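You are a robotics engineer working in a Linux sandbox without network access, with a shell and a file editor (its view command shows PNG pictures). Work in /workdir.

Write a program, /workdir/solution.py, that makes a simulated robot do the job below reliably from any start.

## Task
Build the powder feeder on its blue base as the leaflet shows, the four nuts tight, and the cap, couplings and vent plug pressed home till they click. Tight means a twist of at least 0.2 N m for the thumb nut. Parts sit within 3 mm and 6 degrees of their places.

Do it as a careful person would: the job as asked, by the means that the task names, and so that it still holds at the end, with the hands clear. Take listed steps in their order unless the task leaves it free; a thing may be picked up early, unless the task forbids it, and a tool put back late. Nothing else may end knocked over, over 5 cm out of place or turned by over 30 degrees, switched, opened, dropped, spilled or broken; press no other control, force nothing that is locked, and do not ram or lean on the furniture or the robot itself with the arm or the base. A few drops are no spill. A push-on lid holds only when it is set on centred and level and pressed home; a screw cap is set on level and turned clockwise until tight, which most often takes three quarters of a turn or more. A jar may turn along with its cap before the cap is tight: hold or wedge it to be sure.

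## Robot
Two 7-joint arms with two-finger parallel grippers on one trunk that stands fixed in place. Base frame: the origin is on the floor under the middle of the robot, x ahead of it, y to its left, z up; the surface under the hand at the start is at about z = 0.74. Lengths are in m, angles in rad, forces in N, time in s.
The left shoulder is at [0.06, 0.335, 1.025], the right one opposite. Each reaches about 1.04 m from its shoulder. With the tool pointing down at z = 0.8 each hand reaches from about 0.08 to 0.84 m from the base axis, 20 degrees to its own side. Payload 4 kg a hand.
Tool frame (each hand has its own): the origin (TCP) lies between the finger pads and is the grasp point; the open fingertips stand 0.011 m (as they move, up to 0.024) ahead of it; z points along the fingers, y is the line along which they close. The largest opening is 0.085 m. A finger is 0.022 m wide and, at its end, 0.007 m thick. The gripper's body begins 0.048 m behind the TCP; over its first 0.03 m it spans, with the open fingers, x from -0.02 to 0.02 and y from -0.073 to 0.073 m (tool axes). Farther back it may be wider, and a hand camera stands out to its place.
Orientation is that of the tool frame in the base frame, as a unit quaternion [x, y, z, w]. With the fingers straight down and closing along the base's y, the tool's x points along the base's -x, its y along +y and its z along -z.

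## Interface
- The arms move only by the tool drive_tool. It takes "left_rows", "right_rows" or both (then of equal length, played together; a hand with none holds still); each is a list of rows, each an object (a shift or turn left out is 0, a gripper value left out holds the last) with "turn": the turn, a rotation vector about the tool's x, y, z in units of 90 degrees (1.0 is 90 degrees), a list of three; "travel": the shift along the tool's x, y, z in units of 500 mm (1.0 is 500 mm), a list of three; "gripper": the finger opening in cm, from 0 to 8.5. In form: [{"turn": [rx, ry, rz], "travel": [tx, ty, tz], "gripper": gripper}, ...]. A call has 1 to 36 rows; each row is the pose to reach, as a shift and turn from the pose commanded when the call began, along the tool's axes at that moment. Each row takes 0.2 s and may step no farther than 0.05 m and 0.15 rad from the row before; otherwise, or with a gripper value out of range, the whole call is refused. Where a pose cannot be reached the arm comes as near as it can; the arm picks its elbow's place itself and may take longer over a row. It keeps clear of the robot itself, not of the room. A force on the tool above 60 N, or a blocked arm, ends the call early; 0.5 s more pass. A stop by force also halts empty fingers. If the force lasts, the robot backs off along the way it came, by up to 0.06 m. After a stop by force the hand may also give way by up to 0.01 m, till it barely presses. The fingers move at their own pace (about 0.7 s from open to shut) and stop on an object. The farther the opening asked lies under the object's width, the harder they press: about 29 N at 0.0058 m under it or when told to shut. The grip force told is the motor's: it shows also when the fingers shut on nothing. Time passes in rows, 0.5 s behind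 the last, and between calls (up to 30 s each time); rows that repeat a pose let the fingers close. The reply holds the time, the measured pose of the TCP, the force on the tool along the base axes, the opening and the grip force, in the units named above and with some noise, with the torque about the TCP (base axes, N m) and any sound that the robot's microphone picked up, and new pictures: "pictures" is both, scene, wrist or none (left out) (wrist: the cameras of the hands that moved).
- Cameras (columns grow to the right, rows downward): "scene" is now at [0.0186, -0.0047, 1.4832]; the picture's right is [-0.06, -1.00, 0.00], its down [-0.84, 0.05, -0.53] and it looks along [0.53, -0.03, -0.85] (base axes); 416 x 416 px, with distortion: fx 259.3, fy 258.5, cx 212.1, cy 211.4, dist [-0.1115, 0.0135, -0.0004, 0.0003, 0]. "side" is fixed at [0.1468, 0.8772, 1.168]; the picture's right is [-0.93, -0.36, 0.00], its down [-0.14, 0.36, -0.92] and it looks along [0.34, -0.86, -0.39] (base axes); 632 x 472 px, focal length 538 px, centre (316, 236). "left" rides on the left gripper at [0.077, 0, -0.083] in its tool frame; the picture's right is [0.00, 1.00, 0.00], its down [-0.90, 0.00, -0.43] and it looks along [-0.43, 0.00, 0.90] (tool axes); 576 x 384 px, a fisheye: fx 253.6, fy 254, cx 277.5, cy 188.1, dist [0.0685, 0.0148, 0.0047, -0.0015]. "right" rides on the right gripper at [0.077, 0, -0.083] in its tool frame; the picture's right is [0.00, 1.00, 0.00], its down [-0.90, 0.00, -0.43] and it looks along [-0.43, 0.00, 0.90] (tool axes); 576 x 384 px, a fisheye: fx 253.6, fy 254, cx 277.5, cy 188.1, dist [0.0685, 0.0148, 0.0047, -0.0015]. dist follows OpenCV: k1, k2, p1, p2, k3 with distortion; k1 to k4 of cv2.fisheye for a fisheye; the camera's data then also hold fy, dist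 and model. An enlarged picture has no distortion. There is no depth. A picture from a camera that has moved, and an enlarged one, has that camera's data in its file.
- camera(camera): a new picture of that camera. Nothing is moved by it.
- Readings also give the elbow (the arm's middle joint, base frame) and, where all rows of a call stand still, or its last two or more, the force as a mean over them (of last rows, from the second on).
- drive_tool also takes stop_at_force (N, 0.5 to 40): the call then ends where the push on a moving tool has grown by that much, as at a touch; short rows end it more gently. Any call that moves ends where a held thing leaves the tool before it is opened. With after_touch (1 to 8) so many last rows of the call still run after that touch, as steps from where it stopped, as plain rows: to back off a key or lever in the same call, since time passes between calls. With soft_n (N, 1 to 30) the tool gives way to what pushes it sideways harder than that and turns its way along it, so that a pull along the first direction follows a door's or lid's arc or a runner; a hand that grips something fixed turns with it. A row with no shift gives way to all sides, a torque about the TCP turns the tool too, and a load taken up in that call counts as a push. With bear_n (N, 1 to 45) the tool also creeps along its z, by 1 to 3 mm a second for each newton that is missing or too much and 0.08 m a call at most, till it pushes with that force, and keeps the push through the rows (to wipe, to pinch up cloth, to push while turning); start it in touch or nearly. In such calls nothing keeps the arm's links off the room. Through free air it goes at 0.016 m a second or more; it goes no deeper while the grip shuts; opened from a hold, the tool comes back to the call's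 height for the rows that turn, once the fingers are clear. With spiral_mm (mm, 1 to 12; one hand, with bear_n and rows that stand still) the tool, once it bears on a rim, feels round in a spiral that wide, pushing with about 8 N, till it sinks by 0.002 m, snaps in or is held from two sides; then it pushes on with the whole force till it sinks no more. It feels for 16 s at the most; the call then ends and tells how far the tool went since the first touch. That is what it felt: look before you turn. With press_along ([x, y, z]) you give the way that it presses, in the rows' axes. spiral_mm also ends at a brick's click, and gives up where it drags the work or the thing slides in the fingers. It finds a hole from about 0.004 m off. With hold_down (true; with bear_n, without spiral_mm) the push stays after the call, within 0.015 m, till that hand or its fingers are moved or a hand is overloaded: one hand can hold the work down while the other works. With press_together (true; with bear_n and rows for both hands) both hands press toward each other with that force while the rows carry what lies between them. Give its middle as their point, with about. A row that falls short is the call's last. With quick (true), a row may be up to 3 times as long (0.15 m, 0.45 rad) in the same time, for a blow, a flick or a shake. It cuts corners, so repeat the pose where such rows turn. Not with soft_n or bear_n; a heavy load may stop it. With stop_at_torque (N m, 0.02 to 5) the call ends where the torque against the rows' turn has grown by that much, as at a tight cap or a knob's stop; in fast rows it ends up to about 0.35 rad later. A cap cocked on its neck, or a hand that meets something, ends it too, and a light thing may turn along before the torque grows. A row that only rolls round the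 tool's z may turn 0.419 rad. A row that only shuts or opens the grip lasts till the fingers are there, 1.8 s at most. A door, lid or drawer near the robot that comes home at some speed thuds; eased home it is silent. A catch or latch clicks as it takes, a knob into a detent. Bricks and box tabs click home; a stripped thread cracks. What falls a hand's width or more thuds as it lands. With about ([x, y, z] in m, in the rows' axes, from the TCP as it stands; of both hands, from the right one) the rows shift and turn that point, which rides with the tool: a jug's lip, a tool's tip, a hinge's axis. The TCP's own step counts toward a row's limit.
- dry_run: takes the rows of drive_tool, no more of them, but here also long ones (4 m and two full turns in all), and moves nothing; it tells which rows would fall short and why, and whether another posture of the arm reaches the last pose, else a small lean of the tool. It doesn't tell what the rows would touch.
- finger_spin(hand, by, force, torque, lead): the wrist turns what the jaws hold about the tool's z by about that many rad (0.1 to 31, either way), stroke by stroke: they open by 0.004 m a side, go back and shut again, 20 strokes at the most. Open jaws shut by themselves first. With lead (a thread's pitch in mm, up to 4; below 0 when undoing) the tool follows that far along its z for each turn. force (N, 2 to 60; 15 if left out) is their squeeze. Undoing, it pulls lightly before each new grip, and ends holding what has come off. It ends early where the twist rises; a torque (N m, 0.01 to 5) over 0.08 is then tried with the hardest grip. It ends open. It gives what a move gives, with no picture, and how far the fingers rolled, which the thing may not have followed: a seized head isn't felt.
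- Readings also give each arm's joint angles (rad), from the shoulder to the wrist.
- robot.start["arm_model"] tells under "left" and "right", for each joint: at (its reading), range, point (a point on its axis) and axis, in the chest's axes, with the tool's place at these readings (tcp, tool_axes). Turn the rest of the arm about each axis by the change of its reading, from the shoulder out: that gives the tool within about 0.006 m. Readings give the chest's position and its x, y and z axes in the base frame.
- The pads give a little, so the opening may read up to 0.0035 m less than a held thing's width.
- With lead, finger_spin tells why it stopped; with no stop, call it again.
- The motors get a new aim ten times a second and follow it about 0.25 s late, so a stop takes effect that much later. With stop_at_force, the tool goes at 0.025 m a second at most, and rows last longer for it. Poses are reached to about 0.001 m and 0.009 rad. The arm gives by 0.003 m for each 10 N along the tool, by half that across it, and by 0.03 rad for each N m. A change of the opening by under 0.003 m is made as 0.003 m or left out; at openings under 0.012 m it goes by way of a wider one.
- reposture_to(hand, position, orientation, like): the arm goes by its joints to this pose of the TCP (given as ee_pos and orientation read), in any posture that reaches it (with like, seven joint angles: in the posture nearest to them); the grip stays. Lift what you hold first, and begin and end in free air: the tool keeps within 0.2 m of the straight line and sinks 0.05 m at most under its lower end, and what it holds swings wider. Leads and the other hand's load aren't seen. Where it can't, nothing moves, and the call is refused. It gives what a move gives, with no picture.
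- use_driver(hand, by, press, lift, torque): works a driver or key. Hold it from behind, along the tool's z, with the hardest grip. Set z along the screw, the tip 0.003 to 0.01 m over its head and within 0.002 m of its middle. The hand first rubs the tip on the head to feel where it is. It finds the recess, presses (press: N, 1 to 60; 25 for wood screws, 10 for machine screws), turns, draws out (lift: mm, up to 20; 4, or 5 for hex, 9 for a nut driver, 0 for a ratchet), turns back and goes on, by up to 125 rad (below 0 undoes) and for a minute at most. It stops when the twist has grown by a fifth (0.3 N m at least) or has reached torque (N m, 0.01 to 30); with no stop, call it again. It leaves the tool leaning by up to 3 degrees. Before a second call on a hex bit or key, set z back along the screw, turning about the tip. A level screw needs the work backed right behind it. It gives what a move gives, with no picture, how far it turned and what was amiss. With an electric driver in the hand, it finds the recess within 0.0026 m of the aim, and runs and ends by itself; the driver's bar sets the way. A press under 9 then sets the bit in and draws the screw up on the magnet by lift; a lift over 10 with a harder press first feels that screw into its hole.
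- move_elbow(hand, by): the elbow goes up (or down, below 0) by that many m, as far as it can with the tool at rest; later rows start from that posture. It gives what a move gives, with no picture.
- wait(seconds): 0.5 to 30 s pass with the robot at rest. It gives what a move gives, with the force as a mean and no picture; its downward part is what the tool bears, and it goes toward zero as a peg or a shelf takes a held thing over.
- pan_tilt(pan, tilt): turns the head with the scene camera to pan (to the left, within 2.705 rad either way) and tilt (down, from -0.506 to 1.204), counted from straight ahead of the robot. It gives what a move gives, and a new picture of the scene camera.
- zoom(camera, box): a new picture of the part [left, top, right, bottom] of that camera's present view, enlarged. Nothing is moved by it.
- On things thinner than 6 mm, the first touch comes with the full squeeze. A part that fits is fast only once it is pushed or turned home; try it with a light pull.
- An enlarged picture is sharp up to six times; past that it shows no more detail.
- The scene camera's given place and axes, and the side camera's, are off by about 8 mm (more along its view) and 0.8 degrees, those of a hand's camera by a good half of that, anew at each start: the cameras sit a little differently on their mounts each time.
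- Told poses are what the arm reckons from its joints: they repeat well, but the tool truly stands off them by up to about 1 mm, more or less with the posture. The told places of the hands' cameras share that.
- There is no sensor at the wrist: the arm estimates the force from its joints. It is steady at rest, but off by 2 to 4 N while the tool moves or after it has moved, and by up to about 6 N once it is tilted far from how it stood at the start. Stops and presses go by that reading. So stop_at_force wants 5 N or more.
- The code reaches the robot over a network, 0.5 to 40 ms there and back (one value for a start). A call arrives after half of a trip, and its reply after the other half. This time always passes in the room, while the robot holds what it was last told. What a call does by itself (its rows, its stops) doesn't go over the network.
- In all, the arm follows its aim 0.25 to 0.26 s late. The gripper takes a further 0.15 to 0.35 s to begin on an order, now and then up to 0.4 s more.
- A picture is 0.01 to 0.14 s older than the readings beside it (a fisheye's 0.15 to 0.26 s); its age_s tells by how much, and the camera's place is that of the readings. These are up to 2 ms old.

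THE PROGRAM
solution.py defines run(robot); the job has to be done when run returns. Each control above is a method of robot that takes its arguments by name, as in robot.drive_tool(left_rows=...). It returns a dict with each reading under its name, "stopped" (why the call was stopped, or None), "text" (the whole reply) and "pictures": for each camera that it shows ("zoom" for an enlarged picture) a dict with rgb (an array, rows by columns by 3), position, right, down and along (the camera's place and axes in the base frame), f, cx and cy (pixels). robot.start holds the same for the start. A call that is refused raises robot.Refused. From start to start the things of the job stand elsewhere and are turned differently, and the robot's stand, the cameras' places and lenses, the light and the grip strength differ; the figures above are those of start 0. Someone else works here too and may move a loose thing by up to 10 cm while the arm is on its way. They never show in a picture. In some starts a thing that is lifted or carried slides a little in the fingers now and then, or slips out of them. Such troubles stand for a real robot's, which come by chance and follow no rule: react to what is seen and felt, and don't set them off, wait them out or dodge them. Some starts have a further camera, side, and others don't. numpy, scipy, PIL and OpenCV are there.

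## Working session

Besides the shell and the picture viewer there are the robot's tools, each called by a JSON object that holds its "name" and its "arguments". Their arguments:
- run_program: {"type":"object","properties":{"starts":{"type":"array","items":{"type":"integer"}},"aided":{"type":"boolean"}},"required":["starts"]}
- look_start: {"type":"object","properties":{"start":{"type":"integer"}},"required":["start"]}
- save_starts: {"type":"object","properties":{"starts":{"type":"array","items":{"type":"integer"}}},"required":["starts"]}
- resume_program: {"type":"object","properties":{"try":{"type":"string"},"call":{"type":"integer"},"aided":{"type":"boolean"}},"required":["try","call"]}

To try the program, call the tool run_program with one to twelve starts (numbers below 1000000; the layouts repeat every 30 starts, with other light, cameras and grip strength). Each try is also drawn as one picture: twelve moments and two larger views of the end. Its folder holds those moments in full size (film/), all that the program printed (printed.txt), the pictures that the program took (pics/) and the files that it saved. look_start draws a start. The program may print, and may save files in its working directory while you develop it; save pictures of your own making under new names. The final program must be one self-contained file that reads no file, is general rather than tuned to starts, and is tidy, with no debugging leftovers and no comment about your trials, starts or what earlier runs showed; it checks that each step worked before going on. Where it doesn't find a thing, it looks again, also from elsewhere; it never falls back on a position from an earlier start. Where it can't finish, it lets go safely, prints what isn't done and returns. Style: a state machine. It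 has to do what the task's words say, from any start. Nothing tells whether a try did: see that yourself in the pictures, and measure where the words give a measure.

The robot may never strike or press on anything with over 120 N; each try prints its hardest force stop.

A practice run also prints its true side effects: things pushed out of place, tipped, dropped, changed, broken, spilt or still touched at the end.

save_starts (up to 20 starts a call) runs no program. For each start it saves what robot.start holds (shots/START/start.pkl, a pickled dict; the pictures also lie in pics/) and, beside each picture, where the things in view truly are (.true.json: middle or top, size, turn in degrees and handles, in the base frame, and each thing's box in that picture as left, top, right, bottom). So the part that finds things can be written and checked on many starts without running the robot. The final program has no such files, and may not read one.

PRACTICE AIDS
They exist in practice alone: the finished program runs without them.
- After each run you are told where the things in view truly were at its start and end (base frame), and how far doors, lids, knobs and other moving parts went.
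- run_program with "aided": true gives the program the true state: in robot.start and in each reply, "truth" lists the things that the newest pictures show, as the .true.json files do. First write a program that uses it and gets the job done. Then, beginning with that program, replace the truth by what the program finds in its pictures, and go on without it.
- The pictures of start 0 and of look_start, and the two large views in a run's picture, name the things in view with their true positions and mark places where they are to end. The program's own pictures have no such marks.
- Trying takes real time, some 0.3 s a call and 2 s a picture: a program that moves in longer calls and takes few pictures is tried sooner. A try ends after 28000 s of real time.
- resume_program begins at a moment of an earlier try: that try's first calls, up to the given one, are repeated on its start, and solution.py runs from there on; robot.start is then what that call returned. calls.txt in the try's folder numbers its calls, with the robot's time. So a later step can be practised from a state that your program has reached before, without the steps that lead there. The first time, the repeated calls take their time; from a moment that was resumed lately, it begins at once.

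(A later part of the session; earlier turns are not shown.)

```bash
cd /workdir; cat src/30_vision.py
```

```text
# ---------------------------------------------------------------------------
# Pictures and model fitting
# ---------------------------------------------------------------------------

TOLD_MOUNT = frame((77.0, 0.0, -83.0), [[0, -1, 0], [1, 0, 0], [0, 0, 1]]) @ turn(-X * 25.5 * DEG)
EDGE_BINS = 8

# Each paint's tint against that of the table, and how far it may stray.
PAINTS = {
    "wood": ((0.0, 0.0, -0.1), (0.08, 0.11, 0.6)),
    "blue": ((-0.55, 0.8, -0.45), (0.35, 0.33, 1.0)),
    "green": ((-0.9, -0.15, -0.15), (0.45, 0.3, 1.0)),
    "red": ((0.7, 0.1, -0.7), (0.4, 0.3, 1.0)),
    "orange": ((0.35, -0.4, -0.3), (0.2, 0.35, 1.0)),
    "yellow": ((-0.02, -0.75, 0.0), (0.17, 0.45, 0.8)),
    "brass": ((0.04, -0.5, -0.2), (0.2, 0.36, 1.1)),
    "white": ((-0.17, 0.28, 0.25), (0.14, 0.19, 0.6)),
    "metal": ((-0.19, 0.32, 0.0), (0.14, 0.18, 1.0)),
    "slate": ((-0.22, 0.38, -0.7), (0.15, 0.2, 0.6)),
    "black": ((-0.12, 0.24, -1.2), (0.2, 0.28, 0.7)),
    "clear": ((-0.11, 0.17, 0.0), (0.11, 0.15, 0.5)),
}
SHINY = ("brass", "metal", "white", "clear")


def sample(image, uv):
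    """Bilinear values of an image at pixel positions of any shape."""
    flat = uv.reshape(-1, 2).astype(np.float32) - 0.5
    padded = np.zeros((-(-len(flat) // 512) * 512, 2), np.float32)
    padded[:len(flat)] = flat
    values = cv2.remap(image, padded.reshape(-1, 512, 2), None, cv2.INTER_LINEAR,
                       borderMode=cv2.BORDER_CONSTANT)
    return values.reshape(len(padded), -1)[:len(flat)].reshape(uv.shape[:-1] + image.shape[2:])


def likeness(tints, paint):
    """How much tints look like a paint, from 0 to 1."""
    middle, spread = np.array(PAINTS[paint], np.float32)
    alike = 1 / (1 + (((tints[..., :3] - middle) / spread) ** 2).sum(-1) ** 3)
    return np.maximum(alike, tints[..., 3]) if paint in SHINY else alike


class View:
    """A picture, its camera's pose, and the things that rode with the camera."""

    def __init__(self, picture, mount=TOLD_MOUNT, riders=(), wood=None):
        self.rgb = np.ascontiguousarray(picture["rgb"])
        self.focal = np.array([picture["f"], picture.get("fy", picture["f"])])
        self.centre = np.array([picture["cx"], picture["cy"]])
        self.size = np.array(self.rgb.shape[1::-1])
        self.lens = picture["dist"] if picture.get("model") == "fisheye" else None
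        axes = np.array([picture["right"], picture["down"], picture["along"]]).T
        told = frame(1000 * np.array(picture["position"]), Rotation.from_matrix(axes).as_matrix())
        self.tool = told @ inverse(TOLD_MOUNT)
        self.riders = [(model, self.tool @ pose) for model, pose in riders]
        self.wood = wood
        self.set_mount(mount)

    def set_mount(self, mount):
        self.pose = self.tool @ mount
        self.back, self.eye = inverse(self.pose), place(self.pose)

    def image_of(self, local):
        """Pixels of points given in the camera's frame."""
        if self.lens is None:
            return self.centre + self.focal * local[..., :2] / np.maximum(local[..., 2:], 1e-3)
        radius = np.linalg.norm(local[..., :2], axis=-1, keepdims=True) + 1e-9
        angle = np.arctan2(radius, local[..., 2:])
        bent = angle * (1 + sum(k * angle ** (2 * i + 2) for i, k in enumerate(self.lens)))
        return self.centre + self.focal * local[..., :2] / radius * bent

    def project(self, points):
        return self.image_of(apply(self.back, points))

    def rays(self, uv):
        local = (np.asarray(uv, float) - self.centre) / self.focal
        return np.concatenate([local, np.ones_like(local[..., :1])], -1) @ self.pose[:3, :3].T

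    def on_level(self, uv, z):
        rays = self.rays(uv)
        return self.eye + rays * (z - self.eye[2]) / rays[..., 2:]

    def contains(self, uv, margin=3):
        return np.all((uv > margin) & (uv < self.size - margin), axis=-1)

    def scale(self, point):
        """Pixels per mm at a point."""
        return self.focal[0] / max(apply(self.back, point)[2], 1.0)

    def shows(self, points, others=()):
        """Which points lie in the picture with nothing known before them."""
        seen = self.contains(self.project(points))
        seen[seen] = ~hidden(self.eye, points[seen], [*others, *self.riders])
        return seen

    def tints(self):
        """At a third of the size: logs of red over green, blue over green and green; and glare."""
        small = cv2.resize(self.rgb, tuple(self.size // 3), interpolation=cv2.INTER_AREA)
        red, green, blue = np.moveaxis(np.log(small + np.float32(8)), 2, 0)
        return np.dstack([red - green, blue - green, green, small[..., :2].min(2) > 238])

    def tint_at(self, points):
        """The tints that the picture has at these points, against that of the table."""
        return sample(self.tints, np.clip(self.project(points), 2, self.size - 2) / 3) - self.wood

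    @functools.lru_cache(maxsize=6)
    def gradients(self):
        """Gradients along u and v of brightness and colour, in 1/32 of the picture's grain."""
        log = np.log(self.rgb.astype(np.float32) + 30)
        red, green, blue = np.moveaxis(log, 2, 0)
        along_u, along_v = [], []
        for plane, blur in (((red + green + blue) / 3, 0.9), ((red - blue) / 2, 1.2),
                            (green - (red + blue) / 2, 1.2)):
            plane = cv2.GaussianBlur(plane, (0, 0), blur)
            du, dv = cv2.Scharr(plane, -1, 1, 0), cv2.Scharr(plane, -1, 0, 1)
            grain = max(0.75 * (np.median(np.abs(du[::5, ::5])) + np.median(np.abs(dv[::5, ::5]))), 0.038)
            along_u.append((32 / grain * du).astype(np.int16))
            along_v.append((32 / grain * dv).astype(np.int16))
        return cv2.merge(along_u), cv2.merge(along_v)

    def ridges(self):
        """The weight of the sharp edge at each pixel and the direction across it, both in bytes."""
        gu, gv = (g.astype(np.float32) / 32 for g in self.gradients())
        uu, vv, uv = (np.einsum("ijk,ijk->ij", a, b) for a, b in ((gu, gu), (gv, gv), (gu, gv)))
        angle = 0.5 * np.arctan2(2 * uv, uu - vv)
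        strength = np.sqrt((uu + vv + np.hypot(uu - vv, 2 * uv)) / 2)
        v, u = np.nonzero(strength > 1.5)
        at, across = np.stack([u, v], 1) + 0.5, np.stack([np.cos(angle[v, u]), np.sin(angle[v, u])], 1)
        weight = np.zeros(strength.shape, np.uint8)
        if len(at):
            near, far = ([sample(strength, at + side * gap * across) for side in (-1, 1)] for gap in (1, 3))
            here = strength[v, u]
            weight[v, u] = 255 * (here >= np.maximum(*near)) * edge_weight(here - np.minimum(*far))
        return weight, (angle % math.pi * 255.9 / math.pi).astype(np.uint8)

    @functools.lru_cache(maxsize=6)
    def edge_maps(self, blur):
        """For each edge direction, how close each pixel is to a sharp edge of that direction."""
        weight, angle = self.ridges
        disc = cv2.getStructuringElement(cv2.MORPH_ELLIPSE, (2 * blur + 1,) * 2)
        width = 256 // EDGE_BINS
        along = [np.abs((angle - np.uint8(k * width)).view(np.int8).astype(np.int16)) < 0.85 * width
                 for k in range(EDGE_BINS)]
        return np.array([cv2.GaussianBlur(cv2.dilate(weight * mask, disc), (0, 0), 0.6 * blur) for mask in along])


def edge_weight(strength):
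    """0 for grain, near 1 for a plain edge."""
    excess = np.maximum(strength - 1.5, 0)
    return excess / (excess + 2.5)


class Outline:
    """The points on a model's edges that a view shows, with the edges' normals in the picture."""

    def __init__(self, view, model, pose, others=(), spacing=5.0):
        self.view = view
        self.scale = view.scale(apply(pose, model.middle))
        local, tangents, numbers = model.edges(apply(inverse(pose), view.eye), spacing / self.scale)
        points = apply(pose, local)
        uv = view.project(points)
        keep = np.flatnonzero(view.shows(points, [(model, pose), *others]))
        along = view.project(points[keep] + 0.1 * tangents[keep] @ pose[:3, :3].T) - uv[keep]
        clear = np.linalg.norm(along, axis=1) > 0.012 * self.scale
        keep, along = keep[clear], unit(along[clear])
        self.local, self.points, self.uv, self.numbers = local[keep], points[keep], uv[keep], numbers[keep]
        self.along, self.normals = along, along[:, ::-1] * [1, -1]

    def __len__(self):
        return len(self.uv)

    def offsets(self, reach):
        """Offset in pixels from each point to the likeliest edge within reach, and its weight."""
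        steps = np.arange(-math.ceil(reach) - 3, math.ceil(reach) + 3.1, 0.5)
        uv = (self.uv[:, None, None] + steps[None, :, None, None] * self.normals[:, None, None]
              + np.array([-2.0, 0, 2.0])[None, None, :, None] * self.along[:, None, None])
        gu, gv = (sample(g, uv).mean(2) / 32 for g in self.view.gradients())
        profile = np.linalg.norm(gu * self.normals[:, None, :1] + gv * self.normals[:, None, 1:], axis=2)
        mid, before, after = profile[:, 6:-6], profile[:, 5:-7], profile[:, 7:-5]
        sharp = edge_weight(mid - np.minimum(profile[:, :-12], profile[:, 12:]))
        sharp *= (mid >= before) & (mid > after)
        where = steps[6:-6] + 0.25 * (after - before) / np.maximum(2 * mid - before - after, 1e-6)
        best = np.argmax(sharp * np.exp(-2 * (steps[6:-6] / reach) ** 2), axis=1)
        rows = np.arange(len(best))
        weight = sharp[rows, best]
        return np.where(weight > 0, where[rows, best], 0), weight

    def slopes(self, origin):
        """Pixels along the normals for a shift of the points and for a turn about the origin."""
        moved = np.stack([self.view.project(self.points + 0.01 * axis) - self.uv for axis in (X, Y, Z)], 1)
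        by_shift = np.einsum("nij,nj->ni", moved, self.normals) / 0.01
        return np.hstack([by_shift, np.cross(self.points - origin, by_shift)])


def moved(pose, six):
    """A pose shifted and turned about its own origin, along the axes of the base frame."""
    return frame(place(pose) + six[:3], turn(six[3:])[:3, :3] @ pose[:3, :3])


def agreement(outline, tolerance=0.25):
    """The share of an outline that lies on edges of the picture."""
    if len(outline) < 8:
        return 0.0
    reach = max(1.2, tolerance * outline.scale)
    offsets, weights = outline.offsets(2 * reach)
    return float(np.mean(np.minimum(2 * weights, 1) * np.exp(-0.5 * (offsets / reach) ** 2)))


def scan(model, poses, views, grid, step, others=()):
    """Edge score of each pose (rows) moved by each shift of the grid (columns); longer outlines count more."""
    scores, counts = np.zeros((len(poses), len(grid))), np.zeros(len(poses))
    for k, pose in enumerate(poses):
        for view in views:
            outline = Outline(view, model, pose, others, spacing=max(4.0, view.scale(place(pose)) * step))
            if len(outline) < 8:
                continue
            maps = view.edge_maps(int(np.clip(round(0.6 * step * outline.scale), 1, 12)))
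            thin = slice(None, None, len(outline) // 250 + 1)
            normals = outline.normals[thin]
            bins = np.round(np.arctan2(normals[:, 1], normals[:, 0]) * EDGE_BINS / math.pi).astype(int)
            points, shifts = apply(view.back, outline.points[thin]), grid @ view.back[:3, :3].T
            for first in range(0, len(grid), 500):
                pixels = view.image_of(points + shifts[first:first + 500, None])
                u, v = np.moveaxis(np.clip(pixels, 0, view.size - 1).astype(int), 2, 0)
                scores[k, first:first + 500] += maps[bins % EDGE_BINS, v, u].mean(1) * len(outline) ** 0.5
            counts[k] += len(outline) ** 0.5
    return scores / (255 * counts.max(initial=1))


def lattice(reach, step, axes=(X, Y)):
    """Shifts on a grid along the axes, as far as reach (one number, or one for each axis)."""
    reach = np.broadcast_to(reach, len(axes))
    ticks = [np.arange(-(r // step), r // step + 1) * step for r in reach]
    return np.array(list(itertools.product(*ticks))) @ np.array(axes)


def polish(model, pose, views, spread, others=(), reaches=(1.2, 0.7, 0.4, 0.3), axes=None):
    """Fits a pose to the edges of the views.

    spread holds how far the pose may be off along and about each of the axes, 0 where it is known.
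    """
    basis = np.kron(np.eye(2), np.eye(3) if axes is None else axes) * np.asarray(spread, float)
    total = np.zeros(6)
    for reach in reaches:
        rows, offsets, weights = [], [], []
        for view in views:
            outline = Outline(view, model, pose, others)
            if len(outline):
                pixels = max(reach * outline.scale, 1.5)
                offset, weight = outline.offsets(pixels)
                rows.append(outline.slopes(place(pose)) @ basis / pixels)
                offsets.append(offset / pixels)
                weights.append(weight)
        if not rows:
            break
        change = robust_step(np.vstack(rows), np.concatenate(offsets), np.concatenate(weights), total)
        total += change
        pose = moved(pose, basis @ change)
    return pose


def robust_step(rows, offsets, weights, total):
    """Least squares that shrugs off wrong matches; total + result is held toward zero."""
    change = np.zeros(rows.shape[1])
    for width in (0.6, 0.45, 0.3, 0.25):
        w = weights / (1 + ((offsets - rows @ change) / width) ** 2) ** 2
        normal = rows.T @ (rows * w[:, None]) + np.eye(len(change))
        change = np.linalg.solve(normal, rows.T @ (w * offsets) - total)
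    return change


def support(model, pose, views, others=()):
    outlines = [Outline(view, model, pose, others) for view in views]
    count = sum(len(outline) for outline in outlines)
    return sum(agreement(outline) * len(outline) for outline in outlines) / max(count, 1)


def refit(model, pose, views, grid, spread, others=(), turns=((0, 0, 0),), axes=None, pivot=None):
    """Tries the shifts of a grid and the turns about a pivot on a pose, and polishes the best outcome."""
    pivot = frame(apply(pose, model.middle) if pivot is None else pivot)
    poses = [pivot @ turn(vector) @ inverse(pivot) @ pose for vector in turns]
    scores = scan(model, poses, views, grid, 0.7, others) - 0.002 * np.linalg.norm(grid, axis=1)
    best, nudge = np.unravel_index(scores.argmax(), scores.shape)
    return polish(model, frame(grid[nudge]) @ poses[best], views, spread, others, axes=axes)


def wood_tint(views):
    """The tint of the table top in one camera's pictures."""
    tints = np.vstack([view.tints[::4, ::4].reshape(-1, 4) for view in views])
    wooden = (np.abs(tints[:, 0] - 0.25) < 0.18) & (np.abs(tints[:, 1] + 0.42) < 0.22) & (tints[:, 3] == 0)
    return np.median(tints[wooden], axis=0)


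def paint_match(model, pose, views, others=()):
    """The share of a thing's visible surface that has the right colour."""
    local, paints = model.skin
    points, matches = apply(pose, local), [np.zeros(1)]
    for view in views:
        seen = view.shows(points, [(model, pose), *others])
        matches += [likeness(view.tint_at(points[seen & (paints == paint)]), paint) for paint in set(paints[seen])]
    return float(np.concatenate(matches).mean())
```

```bash
cd /workdir; cat src/35_search.py
```

```text
# ---------------------------------------------------------------------------
# Finding things on the table
# ---------------------------------------------------------------------------

CELL = 3.0
GROUND = np.stack(np.meshgrid(np.arange(90, 1200, CELL), np.arange(-870, 960, CELL), TABLE_Z,
                              indexing="ij"), -1)[:, :, 0].astype(np.float32)
PLAUSIBLE, LIKELY, CERTAIN = 0.38, 0.52, 0.7


def peaks(values, gap, least):
    """Indices of the local maxima of a map, gap cells apart at least."""
    size = 2 * int(gap) + 1
    tops = (values >= cv2.dilate(values, np.ones((size, size), np.uint8))) & (values > least)
    return [tuple(index) for index in np.argwhere(tops)]


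def overlap(a, b):
    """Whether two shapes, (model, pose) pairs, would lie well inside each other."""
    (small, small_pose), (large, large_pose) = sorted((a, b), key=lambda shape: shape[0].radius)
    relative = inverse(large_pose) @ small_pose
    if np.linalg.norm(apply(relative, small.middle) - large.middle) > small.radius + large.radius:
        return False
    return np.mean(large.distance(apply(relative, small.skin[0])) < -2.5) > 0.3


@dataclass(eq=False)
class Find:
    """A pose at which a station seems to show a thing, and how well, from 0 to 1."""

    kind: Kind
    pose: np.ndarray
    station: "Station"
    score: float

    @property
    def middle(self):
        return apply(self.pose, self.kind.model.middle)

    def claims(self, other):
        """Whether this find takes up the pixels that the other one rests on."""
        behind = other.station.along_sight(apply(other.pose, other.kind.model.skin[0]), 0.0)
        covered = hidden(other.station.eye, behind, [(self.kind.model, self.pose)])
        gap = np.linalg.norm(self.middle - other.middle)
        return covered.mean() > 0.4 or gap < 0.6 * min(self.kind.model.radius, other.kind.model.radius)


def best_find(finds):
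    return max(finds, key=lambda find: find.score)


class Station:
    """The views from one place."""

    def __init__(self, views):
        self.views, self.eye = views, views[0].eye

    def ground(self):
        """Which cells of the table's plane the views show, and their tints."""
        seen, tints = np.zeros(GROUND.shape[:2], bool), np.zeros((*GROUND.shape[:2], 4), np.float32)
        for view in self.views:
            shown = view.shows(GROUND.reshape(-1, 3)).reshape(seen.shape)
            tints[shown] = view.tint_at(GROUND[shown])
            seen |= shown
        return seen, tints

    def paint_map(self, paint, area=True):
        seen, tints = self.ground
        found = np.zeros(seen.shape, np.float32)
        found[seen & area] = likeness(tints[seen & area], paint)
        return found

    def along_sight(self, points, z):
        """Where the sight lines through the points are at the height z."""
        return self.eye + (points - self.eye) * (z - self.eye[2]) / (points[..., 2:] - self.eye[2])

    def floor_behind(self, point, known):
        """The height at which the sight lines around a point of the table first meet something."""
        rays = circle(point, 7, 10, fewest=8)[0] - self.eye
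        hits = [model.hit(apply(inverse(pose), self.eye), rays @ pose[:3, :3]).min() for model, pose in known]
        return self.eye[2] + min([1.0, *hits]) * rays[0, 2]

    def views_of(self, point, radius=0.0):
        return [view for view in self.views if view.contains(view.project(point), -radius * view.scale(point))]

    def share_shown(self, model, pose, known):
        points = apply(pose, model.skin[0][::3])
        return float(np.any([view.shows(points, known) for view in self.views], axis=0).mean())

    def judge(self, kind, pose, known):
        model = kind.model
        shown = self.share_shown(model, pose, known)
        if shown < 0.3 or any(overlap((model, pose), shape) for shape in known):
            return Find(kind, pose, self, 0.0)
        views = self.views_of(apply(pose, model.middle), model.radius)
        colour = min(1, 0.2 + 1.3 * paint_match(model, pose, views, known))
        usual = 1.0 if pose[2, 2] > -0.9 else 0.9
        return Find(kind, pose, self, support(model, pose, views, known) * colour * min(1, 0.4 + shown) * usual)

    def best_of(self, kind, poses, known, reach, keep=1):
        """Shifts and fits the poses, and gives the likeliest one."""
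        model = kind.model
        views = self.views_of(apply(poses[0], model.middle), 0.7 * model.radius)
        step = np.clip(model.radius / 14, 1.2, 6)
        grid = lattice(reach, step)
        scores = scan(model, poses, views, grid, step, known)
        fitted = [polish(model, frame(grid[scores[k].argmax()]) @ poses[k], views, (step, step, 0, 0, 0, 0.1),
                         known, reaches=(1.5 * step, 0.8 * step, 1.0, 0.5))
                  for k in np.argsort(-scores.max(1))[:keep]]
        return best_find([self.judge(kind, pose, known) for pose in fitted])

    def follow(self, kind, point, floor, known):
        """The best of the ways in which a thing may rest on the sight line through a point."""
        finds = []
        for rest in kind.rests:
            spot = self.along_sight(point, floor + apply(rest, kind.model.middle)[2]) * [1, 1, 0] + floor * Z
            span = 360 if abs(rest[2, 2]) < 0.99 else 360 // kind.turns if kind.turns else 1
            yaws = np.arange(0, span, 6 if kind.model.radius > 80 else 12) * DEG
            finds.append(self.best_of(kind, [level(spot, yaw) @ rest for yaw in yaws], known,
                                      0.45 * kind.model.radius + 3, keep=2))
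            if finds[-1].score > CERTAIN:
                break
        return best_find(finds)


def table_extent(stations):
    """The table top's least and greatest x and y."""
    wood = np.max([station.paint_map("wood") for station in stations], axis=0) > 0.5
    labels, _ = ndimage.label(ndimage.binary_opening(wood, iterations=2))
    wood = labels == np.bincount(labels[labels > 0]).argmax()
    rows, columns = (np.flatnonzero(count > 0.2 * count.max()) for count in (wood.sum(1), wood.sum(0)))
    return GROUND[rows[0], columns[0], :2], GROUND[rows[-1], columns[-1], :2]


def find_leaflet(stations):
    """The leaflet's pose, from the straight line on which its paper meets the table."""
    count = np.sum([station.ground[0] for station in stations], axis=0).astype(np.float32)
    wood, white, grey = (sum(station.paint_map(paint) for station in stations) / np.maximum(count, 1)
                         for paint in ("wood", "white", "metal"))
    paper, seen = np.maximum(white, grey), np.minimum(count, 1)
    offsets = np.stack(np.meshgrid(*[np.arange(-255, 256, CELL)] * 2, 0, indexing="ij"), -1)[:, :, 0]

    def mean(values, area):
        total, shown = (cv2.filter2D(image, -1, area / area.sum(), borderType=cv2.BORDER_CONSTANT)
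                        for image in (values, seen))
        return total / np.maximum(shown, 0.5)

    best, found = 0.4, None
    for yaw in np.arange(-21, 21.1, 1.5) * DEG:
        behind, aside = offsets @ bearing(yaw), np.abs(offsets @ bearing(yaw + 90 * DEG)) - LEAFLET_WIDTH / 2
        score = (mean(paper, (aside < 0) & (np.abs(behind - 8) < 8))
                 * mean(wood, (aside < 0) & (np.abs(behind + 8) < 8))
                 * mean(paper, (aside < 0) & (np.abs(behind - 80) < 60))
                 * (0.2 + mean(wood, (np.abs(aside - 20) < 15) & (np.abs(behind - 8) < 8))))
        if score.max() > best:
            best, spot = score.max(), GROUND[np.unravel_index(score.argmax(), score.shape)]
            found = level(spot, yaw) @ turn_y(LEAFLET_LEAN)
    return found


class Search:
    """Finds things in the views of some stations, beside or on top of the shapes that are known."""

    def __init__(self, stations, known, table):
        self.stations, self.known = stations, []
        self.bare = {station: station.ground[0] & table for station in stations}
        self.covered = {station: np.zeros_like(table) for station in stations}
        for shape in known:
            self.explain(shape)

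    def explain(self, shape):
        self.known.append(shape)
        for station, bare in self.bare.items():
            behind = hidden(station.eye, GROUND[bare], [shape])
            self.covered[station][bare] = behind & (shape[0] is not LEAFLET)
            bare[bare] = ~behind

    def clues(self, kind, station, on_top):
        """Strength and place, on the table's plane, of what might be such a thing."""
        radius = kind.model.radius
        area = (self.covered if on_top else self.bare)[station]
        blobs = cv2.GaussianBlur(station.paint_map(kind.paint, area), (0, 0), 0.4 * radius / CELL)
        found = [(blobs[index], GROUND[index]) for index in peaks(blobs, 0.5 * radius / CELL, 0.1)]
        if kind.paint == "clear" and not on_top:
            found += [clue for view in station.views for clue in self.rim_clues(kind, station, view)]
        return found

    @staticmethod
    def rim_clues(kind, station, view):
        """Clues from edges alone, for an upright thing that has hardly any colour."""
        middle = view.on_level(view.size / 2, TABLE_Z)
        grid = lattice(0.55 * view.size[0] / view.scale(middle), CELL)
        side = math.isqrt(len(grid))
        scores = scan(kind.model, [level(middle)], [view], grid, CELL).astype(np.float32).reshape(side, side)
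        middles = (middle + kind.model.middle + grid).reshape(side, side, 3)
        return [(3 * scores[index], station.along_sight(middles[index], TABLE_Z))
                for index in peaks(scores, 0.7 * kind.model.radius / CELL, 0.15)]

    def second_opinion(self, find):
        """The find with its score averaged over all the stations that show its place."""
        scores, weights = [], []
        for station in self.stations:
            shown = station.share_shown(find.kind.model, find.pose, self.known)
            if station is find.station or shown > 0.6:
                seen = find if station is find.station else station.best_of(find.kind, [find.pose], self.known, 5)
                scores.append(seen.score)
                weights.append(shown ** 2 + 0.01)
        return replace(find, score=float(np.average(scores, weights=weights)))

    def right_way_round(self, find):
        """The find in that quarter turn in which its marks are seen."""
        model = find.kind.model
        marks = CONNECTOR if model is BASE else model

        def evidence(pose):
            others = [(model, pose), *self.known]
            seen = [station.views_of(place(pose), model.radius) for station in self.stations]
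            return sum(support(marks, pose, views, others) * paint_match(marks, pose, views, others) for views in seen)

        pose = max((find.pose @ turn_z(k * 90 * DEG) for k in range(4)), key=evidence)
        return find.station.judge(find.kind, pose, self.known)

    def candidates(self, kind, places=(), wanted=1, floor=TABLE_Z):
        """Finds of one kind, at the given places and at the clues; with no floor, on top of other things."""
        finds = [station.best_of(kind, [pose], self.known, 3)
                 for pose in places for station in self.stations if station.views_of(place(pose))]
        clues = [(strength * unit(station.eye - point)[2], station, point)
                 for station in self.stations for strength, point in self.clues(kind, station, floor is None)]
        tries = 0
        for _, station, point in sorted(clues, key=lambda clue: -clue[0]):
            good = [find.middle for find in finds if find.score > CERTAIN]
            if len(good) >= wanted or tries >= 12 + 2 * wanted:
                break
            if all(np.linalg.norm(station.along_sight(point, middle[2]) - middle) > kind.model.radius
                   for middle in good):
                finds.append(station.follow(kind, point, floor or station.floor_behind(point, self.known),
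                                            self.known))
                tries += 1
        if finds and kind.turns == 1:
            finds = [self.right_way_round(best_find(finds))]
        return [self.second_opinion(find) for find in finds if find.score > PLAUSIBLE and self.is_new(find)]

    def is_new(self, find):
        """Whether a find is more than a second sight of a known thing."""
        return all(np.linalg.norm(apply(pose, model.middle) - find.middle) > 1.4 * model.radius
                   for model, pose in self.known if model is find.kind.model)


# ---------------------------------------------------------------------------
# What is known of the table
# ---------------------------------------------------------------------------


@dataclass(eq=False)
class Thing:
    """A thing, where it was last seen and from where. The fitted ones are built on the base."""

    kind: Kind
    pose: np.ndarray = None
    eye: np.ndarray = None
    lost: bool = True
    held: bool = False
    fitted: bool = False
    thread_left: float = 0.0

    @property
    def shape(self):
        return self.kind.model, self.pose

    @property
    def middle(self):
        return apply(self.pose, self.kind.model.middle)

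    @property
    def heights(self):
        """Its lowest and its highest z."""
        z = apply(self.pose, self.kind.model.corners)[:, 2]
        return z.min(), z.max()

    @property
    def sight(self):
        """The shift that takes it 1 mm higher on the line along which it was seen."""
        return (self.eye - self.middle) / (self.eye - self.middle)[2]

    @property
    def upright(self):
        return self.pose[2, 2] > 0.9

    @property
    def yaw_play(self):
        """How far a fit may turn it about the vertical; not at all where that would not show."""
        return 0.05 if self.kind.turns or abs(self.pose[2, 2]) < 0.9 else 0.0

    @property
    def loose(self):
        return bool(self.kind.grips) and not (self.lost or self.held or self.fitted)


class World:
    def __init__(self):
        self.things = [Thing(kind) for kind in KINDS.values() for _ in range(4 if kind.name == "nut" else 1)]
        self.rack, self.base, self.cover = self.named("rack"), self.named("base"), self.named("cover")
        self.base.fitted = True
        self.leaflet, self.mirages = None, []
        self.extent = GROUND[0, 0, :2], GROUND[-1, -1, :2]

    @property
    def feeder(self):
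        """The widest part of the feeder, by which the whole is told."""
        return self.cover if self.cover.fitted else self.base

    def named(self, name):
        return next(thing for thing in self.things if thing.kind.name == name)

    @property
    def table(self):
        """The cells of the table's plane that the table takes up."""
        return np.all((GROUND[..., :2] > self.extent[0]) & (GROUND[..., :2] < self.extent[1]), axis=2)

    def tokens(self):
        """The things that can be told by their looks."""
        return [thing for thing in self.things if not thing.held and (thing is self.feeder or not thing.fitted)]

    def missing(self):
        return [thing for thing in self.tokens() if thing.lost]

    def shapes(self, *but):
        found = [thing.shape for thing in self.things if not (thing.lost or thing.held or thing in but)]
        return found if self.leaflet is None else [*found, (LEAFLET, self.leaflet)]

    def joined(self, thing):
        return [other for other in self.things if other is thing or other.fitted and thing.fitted]

    def found(self, thing, pose):
        """Takes a new pose of a thing; what is built on the base moves as one."""
        change = np.eye(4) if thing.pose is None else pose @ inverse(thing.pose)
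        for other in self.joined(thing):
            other.pose, other.lost = pose if other is thing else change @ other.pose, False

    def lose(self, thing):
        for other in self.joined(thing):
            other.lost = True

    def doubt(self, thing):
        """Takes a thing for lost, and asks for more proof before finding it in the same place again."""
        self.mirages.append((thing.kind, thing.middle))
        self.lose(thing)

    def burden(self, thing):
        """A loose thing that lies on top of this one, or None."""
        return next((other for other in self.things if other.loose and other is not thing
                     and other.heights[0] > thing.middle[2]
                     and np.linalg.norm((other.middle - thing.middle)[:2]) < thing.kind.model.radius), None)

    def fitted_at(self, kind, pose):
        return next((thing for thing in self.things if thing.kind is kind and thing.fitted
                     and np.linalg.norm(place(thing.pose) - place(pose)) < 20), None)

    def sockets(self, kind):
        return [] if self.rack.lost else [self.rack.pose @ socket for socket in kind.sockets]

    def likely_places(self, kind):
        return self.sockets(kind) + [thing.pose for thing in self.missing()
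                                     if thing.kind is kind and thing.pose is not None]

    def review(self, station):
        """Takes those things for lost that a station should show well and does not."""
        for thing in self.tokens():
            if not thing.lost and station.share_shown(*thing.shape, self.shapes(*self.joined(thing))) > 0.9:
                if station.best_of(thing.kind, [thing.pose], self.shapes(thing), 5).score < 0.6 * PLAUSIBLE:
                    self.lose(thing)

    def find_missing(self, stations, least):
        """Looks for the large things in turn, for the small ones together, and last for those in a pile."""
        search = Search(stations, self.shapes(), self.table)
        for thing in self.missing():
            if thing.kind.model.radius > 45:
                floor = thing.pose[2, 3] if thing is self.cover and thing.fitted else TABLE_Z
                self.assign(search, search.candidates(thing.kind, floor=floor), least)
        kinds = [thing.kind for thing in self.missing() if thing.kind.model.radius <= 45]
        self.assign(search, [find for kind in dict.fromkeys(kinds)
                             for find in search.candidates(kind, self.likely_places(kind), kinds.count(kind))], least)
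        for top in self.things:
            if top.loose and not top.upright:
                self.find_beneath(top, search, least)
        kinds = dict.fromkeys(thing.kind for thing in self.missing() if thing.kind.grips and not thing.fitted)
        self.assign(search, [find for kind in kinds for find in search.candidates(kind, floor=None)], least + 0.1)

    def find_beneath(self, top, search, least):
        """Tries whether a lying thing rests on a missing flat one, and so is higher than it seemed."""
        for kind in dict.fromkeys(thing.kind for thing in self.missing() if thing.kind.flat):
            lifted = replace(top, pose=frame((TABLE_Z + kind.model.high[2] - top.heights[0]) * top.sight) @ top.pose)
            under, known = level((*lifted.middle[:2], TABLE_Z)), [*self.shapes(top), lifted.shape]
            finds = [station.best_of(kind, [under], known, 0.8 * kind.model.radius)
                     for station in search.stations if station.views_of(place(under))]
            if any(find.score > least and search.is_new(find) for find in finds):
                top.pose = lifted.pose
                return self.assign(search, [best_find(finds)], least)

    def assign(self, search, finds, least):
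        taken = []
        for find in sorted(finds, key=lambda find: -find.score):
            thing = next((thing for thing in self.missing() if thing.kind is find.kind), None)
            doubt = sum(0.1 for kind, middle in self.mirages
                        if kind is find.kind and np.linalg.norm(middle - find.middle) < 8)
            if thing and find.score > least + doubt and not any(other.claims(find) for other in taken):
                self.found(thing, find.pose)
                thing.eye = find.station.eye
                taken.append(find)
                search.explain(thing.shape)
```

```bash
cd /workdir; cat src/40_arm.py
```

```text
# ---------------------------------------------------------------------------
# Arms
# ---------------------------------------------------------------------------

DOWN = frame(axes=np.diag([-1.0, 1.0, -1.0]))
UPPER_ARM, FOREARM, ARM_RADIUS = 420.8, 314.5, 50.0
NEAREST, FARTHEST = 265.0, 731.0
ROW_SHIFT, ROW_TURN, ROWS_PER_CALL = 36.0, 0.13, 34
TOUCH = 10.0
SWIVEL, LAST_ROLL = 15 * DEG, 3.0


def pointing_down(position, yaw=0.0, tilt=0.0):
    """A tool pose with the camera toward the yaw; a tilt above 0 lifts the camera's side."""
    return level(position, yaw + math.pi) @ DOWN @ turn_y(tilt)


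def straightened(pose, share=1.0):
    """A tool pose with that share of its lean taken out."""
    lean = rotvec(swing(pose[:3, 2], -Z))
    return frame(place(pose), (turn(share * lean) @ pose)[:3, :3])


def between(start, end, step=ROW_SHIFT, extra_roll=0.0):
    """Poses from start (left out) to end: the tool's axis swings the short way while it rolls."""
    lean = rotvec(swing(start[:3, 2], end[:3, 2]))
    roll = heading(inverse(turn(lean) @ frame(axes=start[:3, :3])) @ end) + extra_roll
    travel = place(end) - place(start)
    count = max(1, math.ceil(np.linalg.norm(travel) / step),
                math.ceil(math.hypot(np.linalg.norm(lean), roll) / ROW_TURN))
    return [frame(place(start) + t * travel, (turn(t * lean) @ start @ turn_z(t * roll))[:3, :3])
            for t in np.arange(1, count + 1) / count]


def stepped(start, path, step):
    """A path with poses filled in, so that no shift is longer than a step."""
    return [pose for a, b in zip([start, *path], path) for pose in between(a, b, step)]


class Arm:
    """One arm with its hand and camera."""

    def __init__(self, robot, side):
        self.robot, self.side = robot, side
        self.outward = 1 if side == "left" else -1
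        chest = frame(1000 * np.array(robot.start["chest position"]), np.array(robot.start["chest axes"]).T)
        self.shoulder = apply(chest, 1000 * np.array(robot.start["arm_model"][side]["point"][1]))
        self.parked = pointing_down((420, self.outward * 600, 1030), self.outward * 30 * DEG)
        self.mount, self.mount_support, self.wood = TOLD_MOUNT, 0.0, None
        self.load, self.clicked = None, False
        self.note(robot.start)
        self.aim = self.pose
        self.lens = View(robot.start["pictures"][side])
        self.camera_offset = place(self.lens.tool) - place(self.pose)

    def note(self, reply):
        def reading(name):
            return np.array(reply[f"{self.side}_{name}"], float)

        self.pose = frame(1000 * reading("ee_pos"), Rotation.from_quat(reading("orientation")).as_matrix())
        self.opening = 1000 * float(reading("grip_width"))
        self.elbow, self.joints = 1000 * reading("elbow"), reading("joint angles")
        self.clicked |= any(sound in str(reply.get("heard")) for sound in ("snap", "click"))
        self.stopped, self.still = reply["stopped"], False

    # What the arm can do

    def to_wrist(self, pose):
        return pose[..., :3, 3] - WRIST_BEHIND * pose[..., :3, 2] - self.shoulder

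    def swivel(self):
        """How far the elbow is swung outward from its highest place."""
        ahead = unit(self.to_wrist(self.pose))
        left, upper = unit(np.cross(Z, ahead)), self.elbow - self.shoulder
        return math.atan2(self.outward * left @ upper, np.cross(ahead, left) @ upper)

    def to_elbow(self, to_wrist, swivel):
        distance = np.linalg.norm(to_wrist, axis=-1, keepdims=True)
        ahead = to_wrist / distance
        along = np.clip((UPPER_ARM ** 2 - FOREARM ** 2 + distance ** 2) / (2 * distance), 0, UPPER_ARM - 0.01)
        left = unit(np.cross(Z, ahead))
        up = np.cos(swivel) * np.cross(ahead, left) + np.sin(swivel) * self.outward * left
        return along * ahead + np.sqrt(UPPER_ARM ** 2 - along ** 2) * up

    def sweep(self, pose):
        """Points along the arm at a tool pose, for every place that the robot may pick for the elbow."""
        to_wrist = self.to_wrist(pose)
        elbows = self.to_elbow(to_wrist, np.arange(-96, 97, 12)[:, None] * DEG)
        return self.shoulder + np.vstack([*np.linspace(elbows / 2, elbows, 6), *np.linspace(elbows, to_wrist, 10)])

    def usual_joints(self, pose):
        """The joint angles, one row for each joint, that reach tool poses with the elbow in its usual place."""
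        to_wrist = self.to_wrist(pose)
        elbow = self.to_elbow(to_wrist, SWIVEL)
        links = [Z, unit(elbow), unit(to_wrist - elbow), pose[..., :3, 2]]
        hinges = [Y, *(unit(np.cross(a, b)) for a, b in zip(links, links[1:])), -pose[..., :3, 1]]
        rolls = [self.outward * np.arctan2(dot(np.cross(a, b), link), dot(a, b))
                 for a, b, link in zip(hinges, hinges[1:], links)]
        bends = [np.arccos(np.clip(dot(a, b), -1, 1)) for a, b in zip(links, links[1:])]
        return np.array([-rolls[0], bends[0], rolls[1], bends[1], rolls[2], bends[2], rolls[3]])

    @property
    def twisted(self):
        """Whether the arm has drifted far from its usual posture."""
        return (abs(self.swivel() - SWIVEL) > 35 * DEG or self.joints[1] < 0
                or abs(self.joints[0] - self.usual_joints(self.pose)[0]) > 1.4)

    def farthest_roll(self, path):
        """How far the hand's roll gets from the middle of its range on a path from here."""
        rolls = np.unwrap([self.joints[6], *self.usual_joints(np.array([self.pose, *path]))[6]])
        return np.abs(rolls[2:]).max()

    def strain(self, pose):
        """0 for easy tool poses, rising to 1 where the arm's range ends."""
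        to_wrist = self.to_wrist(pose)
        distance = np.linalg.norm(to_wrist, axis=-1)
        twist, bend, roll = np.abs(self.usual_joints(pose)[4:])
        return np.max([0 * distance, 1 + (distance - FARTHEST) / 70, 1 + (NEAREST - distance) / 120,
                       (280 - np.linalg.norm(to_wrist[..., :2], axis=-1)) / 150,
                       (-self.outward * to_wrist[..., 1] - 480) / 200,
                       (twist - 1.2) / 0.9, (bend - 1.55) / 0.42, (0.85 - bend) / 0.5,
                       (roll - 1.6) / 1.1], axis=0)

    def effort(self, pose):
        """The cost of tool poses; infinite for those out of range."""
        strain = self.strain(pose)
        return np.where(strain <= 1, 4 * strain ** 3 + 0.03 * self.usual_joints(pose)[6] ** 2, np.inf)

    def within_reach(self, pose):
        to_wrist = self.to_wrist(pose)
        distance = np.linalg.norm(to_wrist)
        return frame(to_wrist * (np.clip(distance, NEAREST, FARTHEST + 1) / distance - 1)) @ pose

    # Motion

    def miss(self, pose):
        return apart(self.pose, pose)

    def drive(self, path, opening=None, **options):
        """Runs along poses that lie one row apart. True unless a call was stopped."""
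        while path:
            origin = self.pose
            if self.miss(self.aim) < 2.5:
                lag = inverse(self.pose) @ self.aim
                origin = self.pose @ frame(place(lag) / 2) @ turn(rotvec(lag) / 2)
            rows = []
            for pose in path[:ROWS_PER_CALL]:
                change = inverse(origin) @ pose
                rotation = rotvec(change)
                if np.linalg.norm(rotation) > 2.9:
                    break
                rows.append({"travel": (place(change) / 500).tolist(), "turn": (rotation / (90 * DEG)).tolist()})
            if opening is not None:
                rows[0]["gripper"] = min(opening, WIDEST) / 10
            self.aim, path = path[len(rows) - 1], path[len(rows):]
            self.note(self.robot.drive_tool(**{f"{self.side}_rows": rows}, **options))
            if self.stopped or path and self.miss(self.aim) > 15:
                self.aim = self.pose
                return False
            if path:
                path = between(self.pose, path[0]) + path[1:]
        return True

    def move(self, pose, step=ROW_SHIFT, **options):
        return self.drive(between(self.pose, self.within_reach(pose), step), **options)

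    def creep(self, pose):
        """Moves gently; False where the hand met something on the way."""
        return self.move(pose, 3.0, stop_at_force=TOUCH)

    def stay(self, rows, **options):
        self.note(self.robot.drive_tool(**{f"{self.side}_rows": rows}, **options))

    def set_opening(self, opening):
        self.stay([{"gripper": min(opening, WIDEST) / 10}])

    def press(self, force, seconds=2.4, **options):
        """Bears straight down with a force."""
        self.stay([{"travel": [0, 0, 0]}] * round(seconds / 0.2), bear_n=force,
                  press_along=(-self.pose[2, :3]).tolist(), **options)
        self.aim = self.pose

    def spin(self, angle, **options):
        """Turns what the fingers hold, stroke by stroke; gives how far they rolled."""
        reply = self.robot.finger_spin(hand=self.side, by=float(angle), **options)
        self.note(reply)
        self.aim = self.pose
        return float(reply.get("fingers rolled", 0.0))

    def reposture(self, pose):
        """Swings by the joints to a pose, in the usual posture. False if the robot refuses that."""
        like = np.clip(self.usual_joints(pose), -LAST_ROLL, LAST_ROLL)
        try:
            self.note(self.robot.reposture_to(hand=self.side, position=(place(pose) / 1000).tolist(), like=like.tolist(),
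                                              orientation=Rotation.from_matrix(pose[:3, :3]).as_quat().tolist()))
        except self.robot.Refused:
            return False
        self.aim = self.pose
        return True

    # Sight

    def look(self, point, radius, past_load=True):
        """A list with an enlarged picture of a ball around a point; empty if the camera does not face it."""
        if not self.still:
            self.note(self.robot.wait(seconds=0.5))
            self.still = True
        local = apply(inverse(self.pose @ self.mount), point)
        middle = self.lens.image_of(local)
        if local[2] < 20 or not self.lens.contains(middle, -20):
            return []
        half = np.clip(self.lens.focal[0] * math.atan2(radius, np.linalg.norm(local)), 44, 150)
        middle = np.clip(middle, half, self.lens.size - half)
        box = np.concatenate([middle - half, middle + half]).round().astype(int).tolist()
        picture = dict(self.robot.zoom(camera=self.side, box=box)["pictures"]["zoom"])
        self.camera_offset += 0.3 * (place(View(picture).tool) - place(self.pose) - self.camera_offset)
        picture["position"] = np.array(picture["position"]) - self.camera_offset / 1000
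        riders = [(gripper(self.opening), np.eye(4)), *([self.load] if self.load and past_load else [])]
        return [View(picture, self.mount, riders, self.wood)]

    def calibrate(self):
        """Finds how the camera sits on the hand from pictures of the finger pads, and keeps the best fit."""
        shots = []
        for opening in (50, 28, WIDEST):
            self.set_opening(opening)
            view, = self.look(apply(self.pose, Z * (fingertip(opening) - 20)), opening / 2 + 22)
            view.riders = []
            view.set_mount(TOLD_MOUNT)
            shots.append((view, Model([PadEdges(self.opening)])))
        view, pads = shots[0]
        grid = lattice(10, 1, (X, Y, Z))
        found = grid[scan(pads, [view.tool], [view], grid, 1.2).argmax()]
        mount = frame(-found @ view.tool[:3, :3]) @ TOLD_MOUNT
        spread, total = np.array([5, 5, 5, 0.015, 0.015, 0.015]), np.zeros(6)
        for reach in (2, 1.5, 1, 0.7, 0.5, 0.4, 0.3):
            rows, offsets, weights = [], [], []
            for view, pads in shots:
                view.set_mount(mount)
                outline = Outline(view, pads, view.tool)
                pixels = max(reach * outline.scale, 1.5)
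                offset, weight = outline.offsets(pixels)
                axes = np.kron(np.eye(2), view.tool[:3, :3]) * spread
                rows.append(-outline.slopes(view.eye) @ axes / pixels)
                offsets.append(offset / pixels)
                weights.append(weight)
            change = robust_step(np.vstack(rows), np.concatenate(offsets), np.concatenate(weights), total)
            total += change
            mount = moved(mount, change * spread)
        fit = min(support(pads, view.tool, [view]) for view, pads in shots)
        if fit > self.mount_support:
            self.mount, self.mount_support = mount, fit
```

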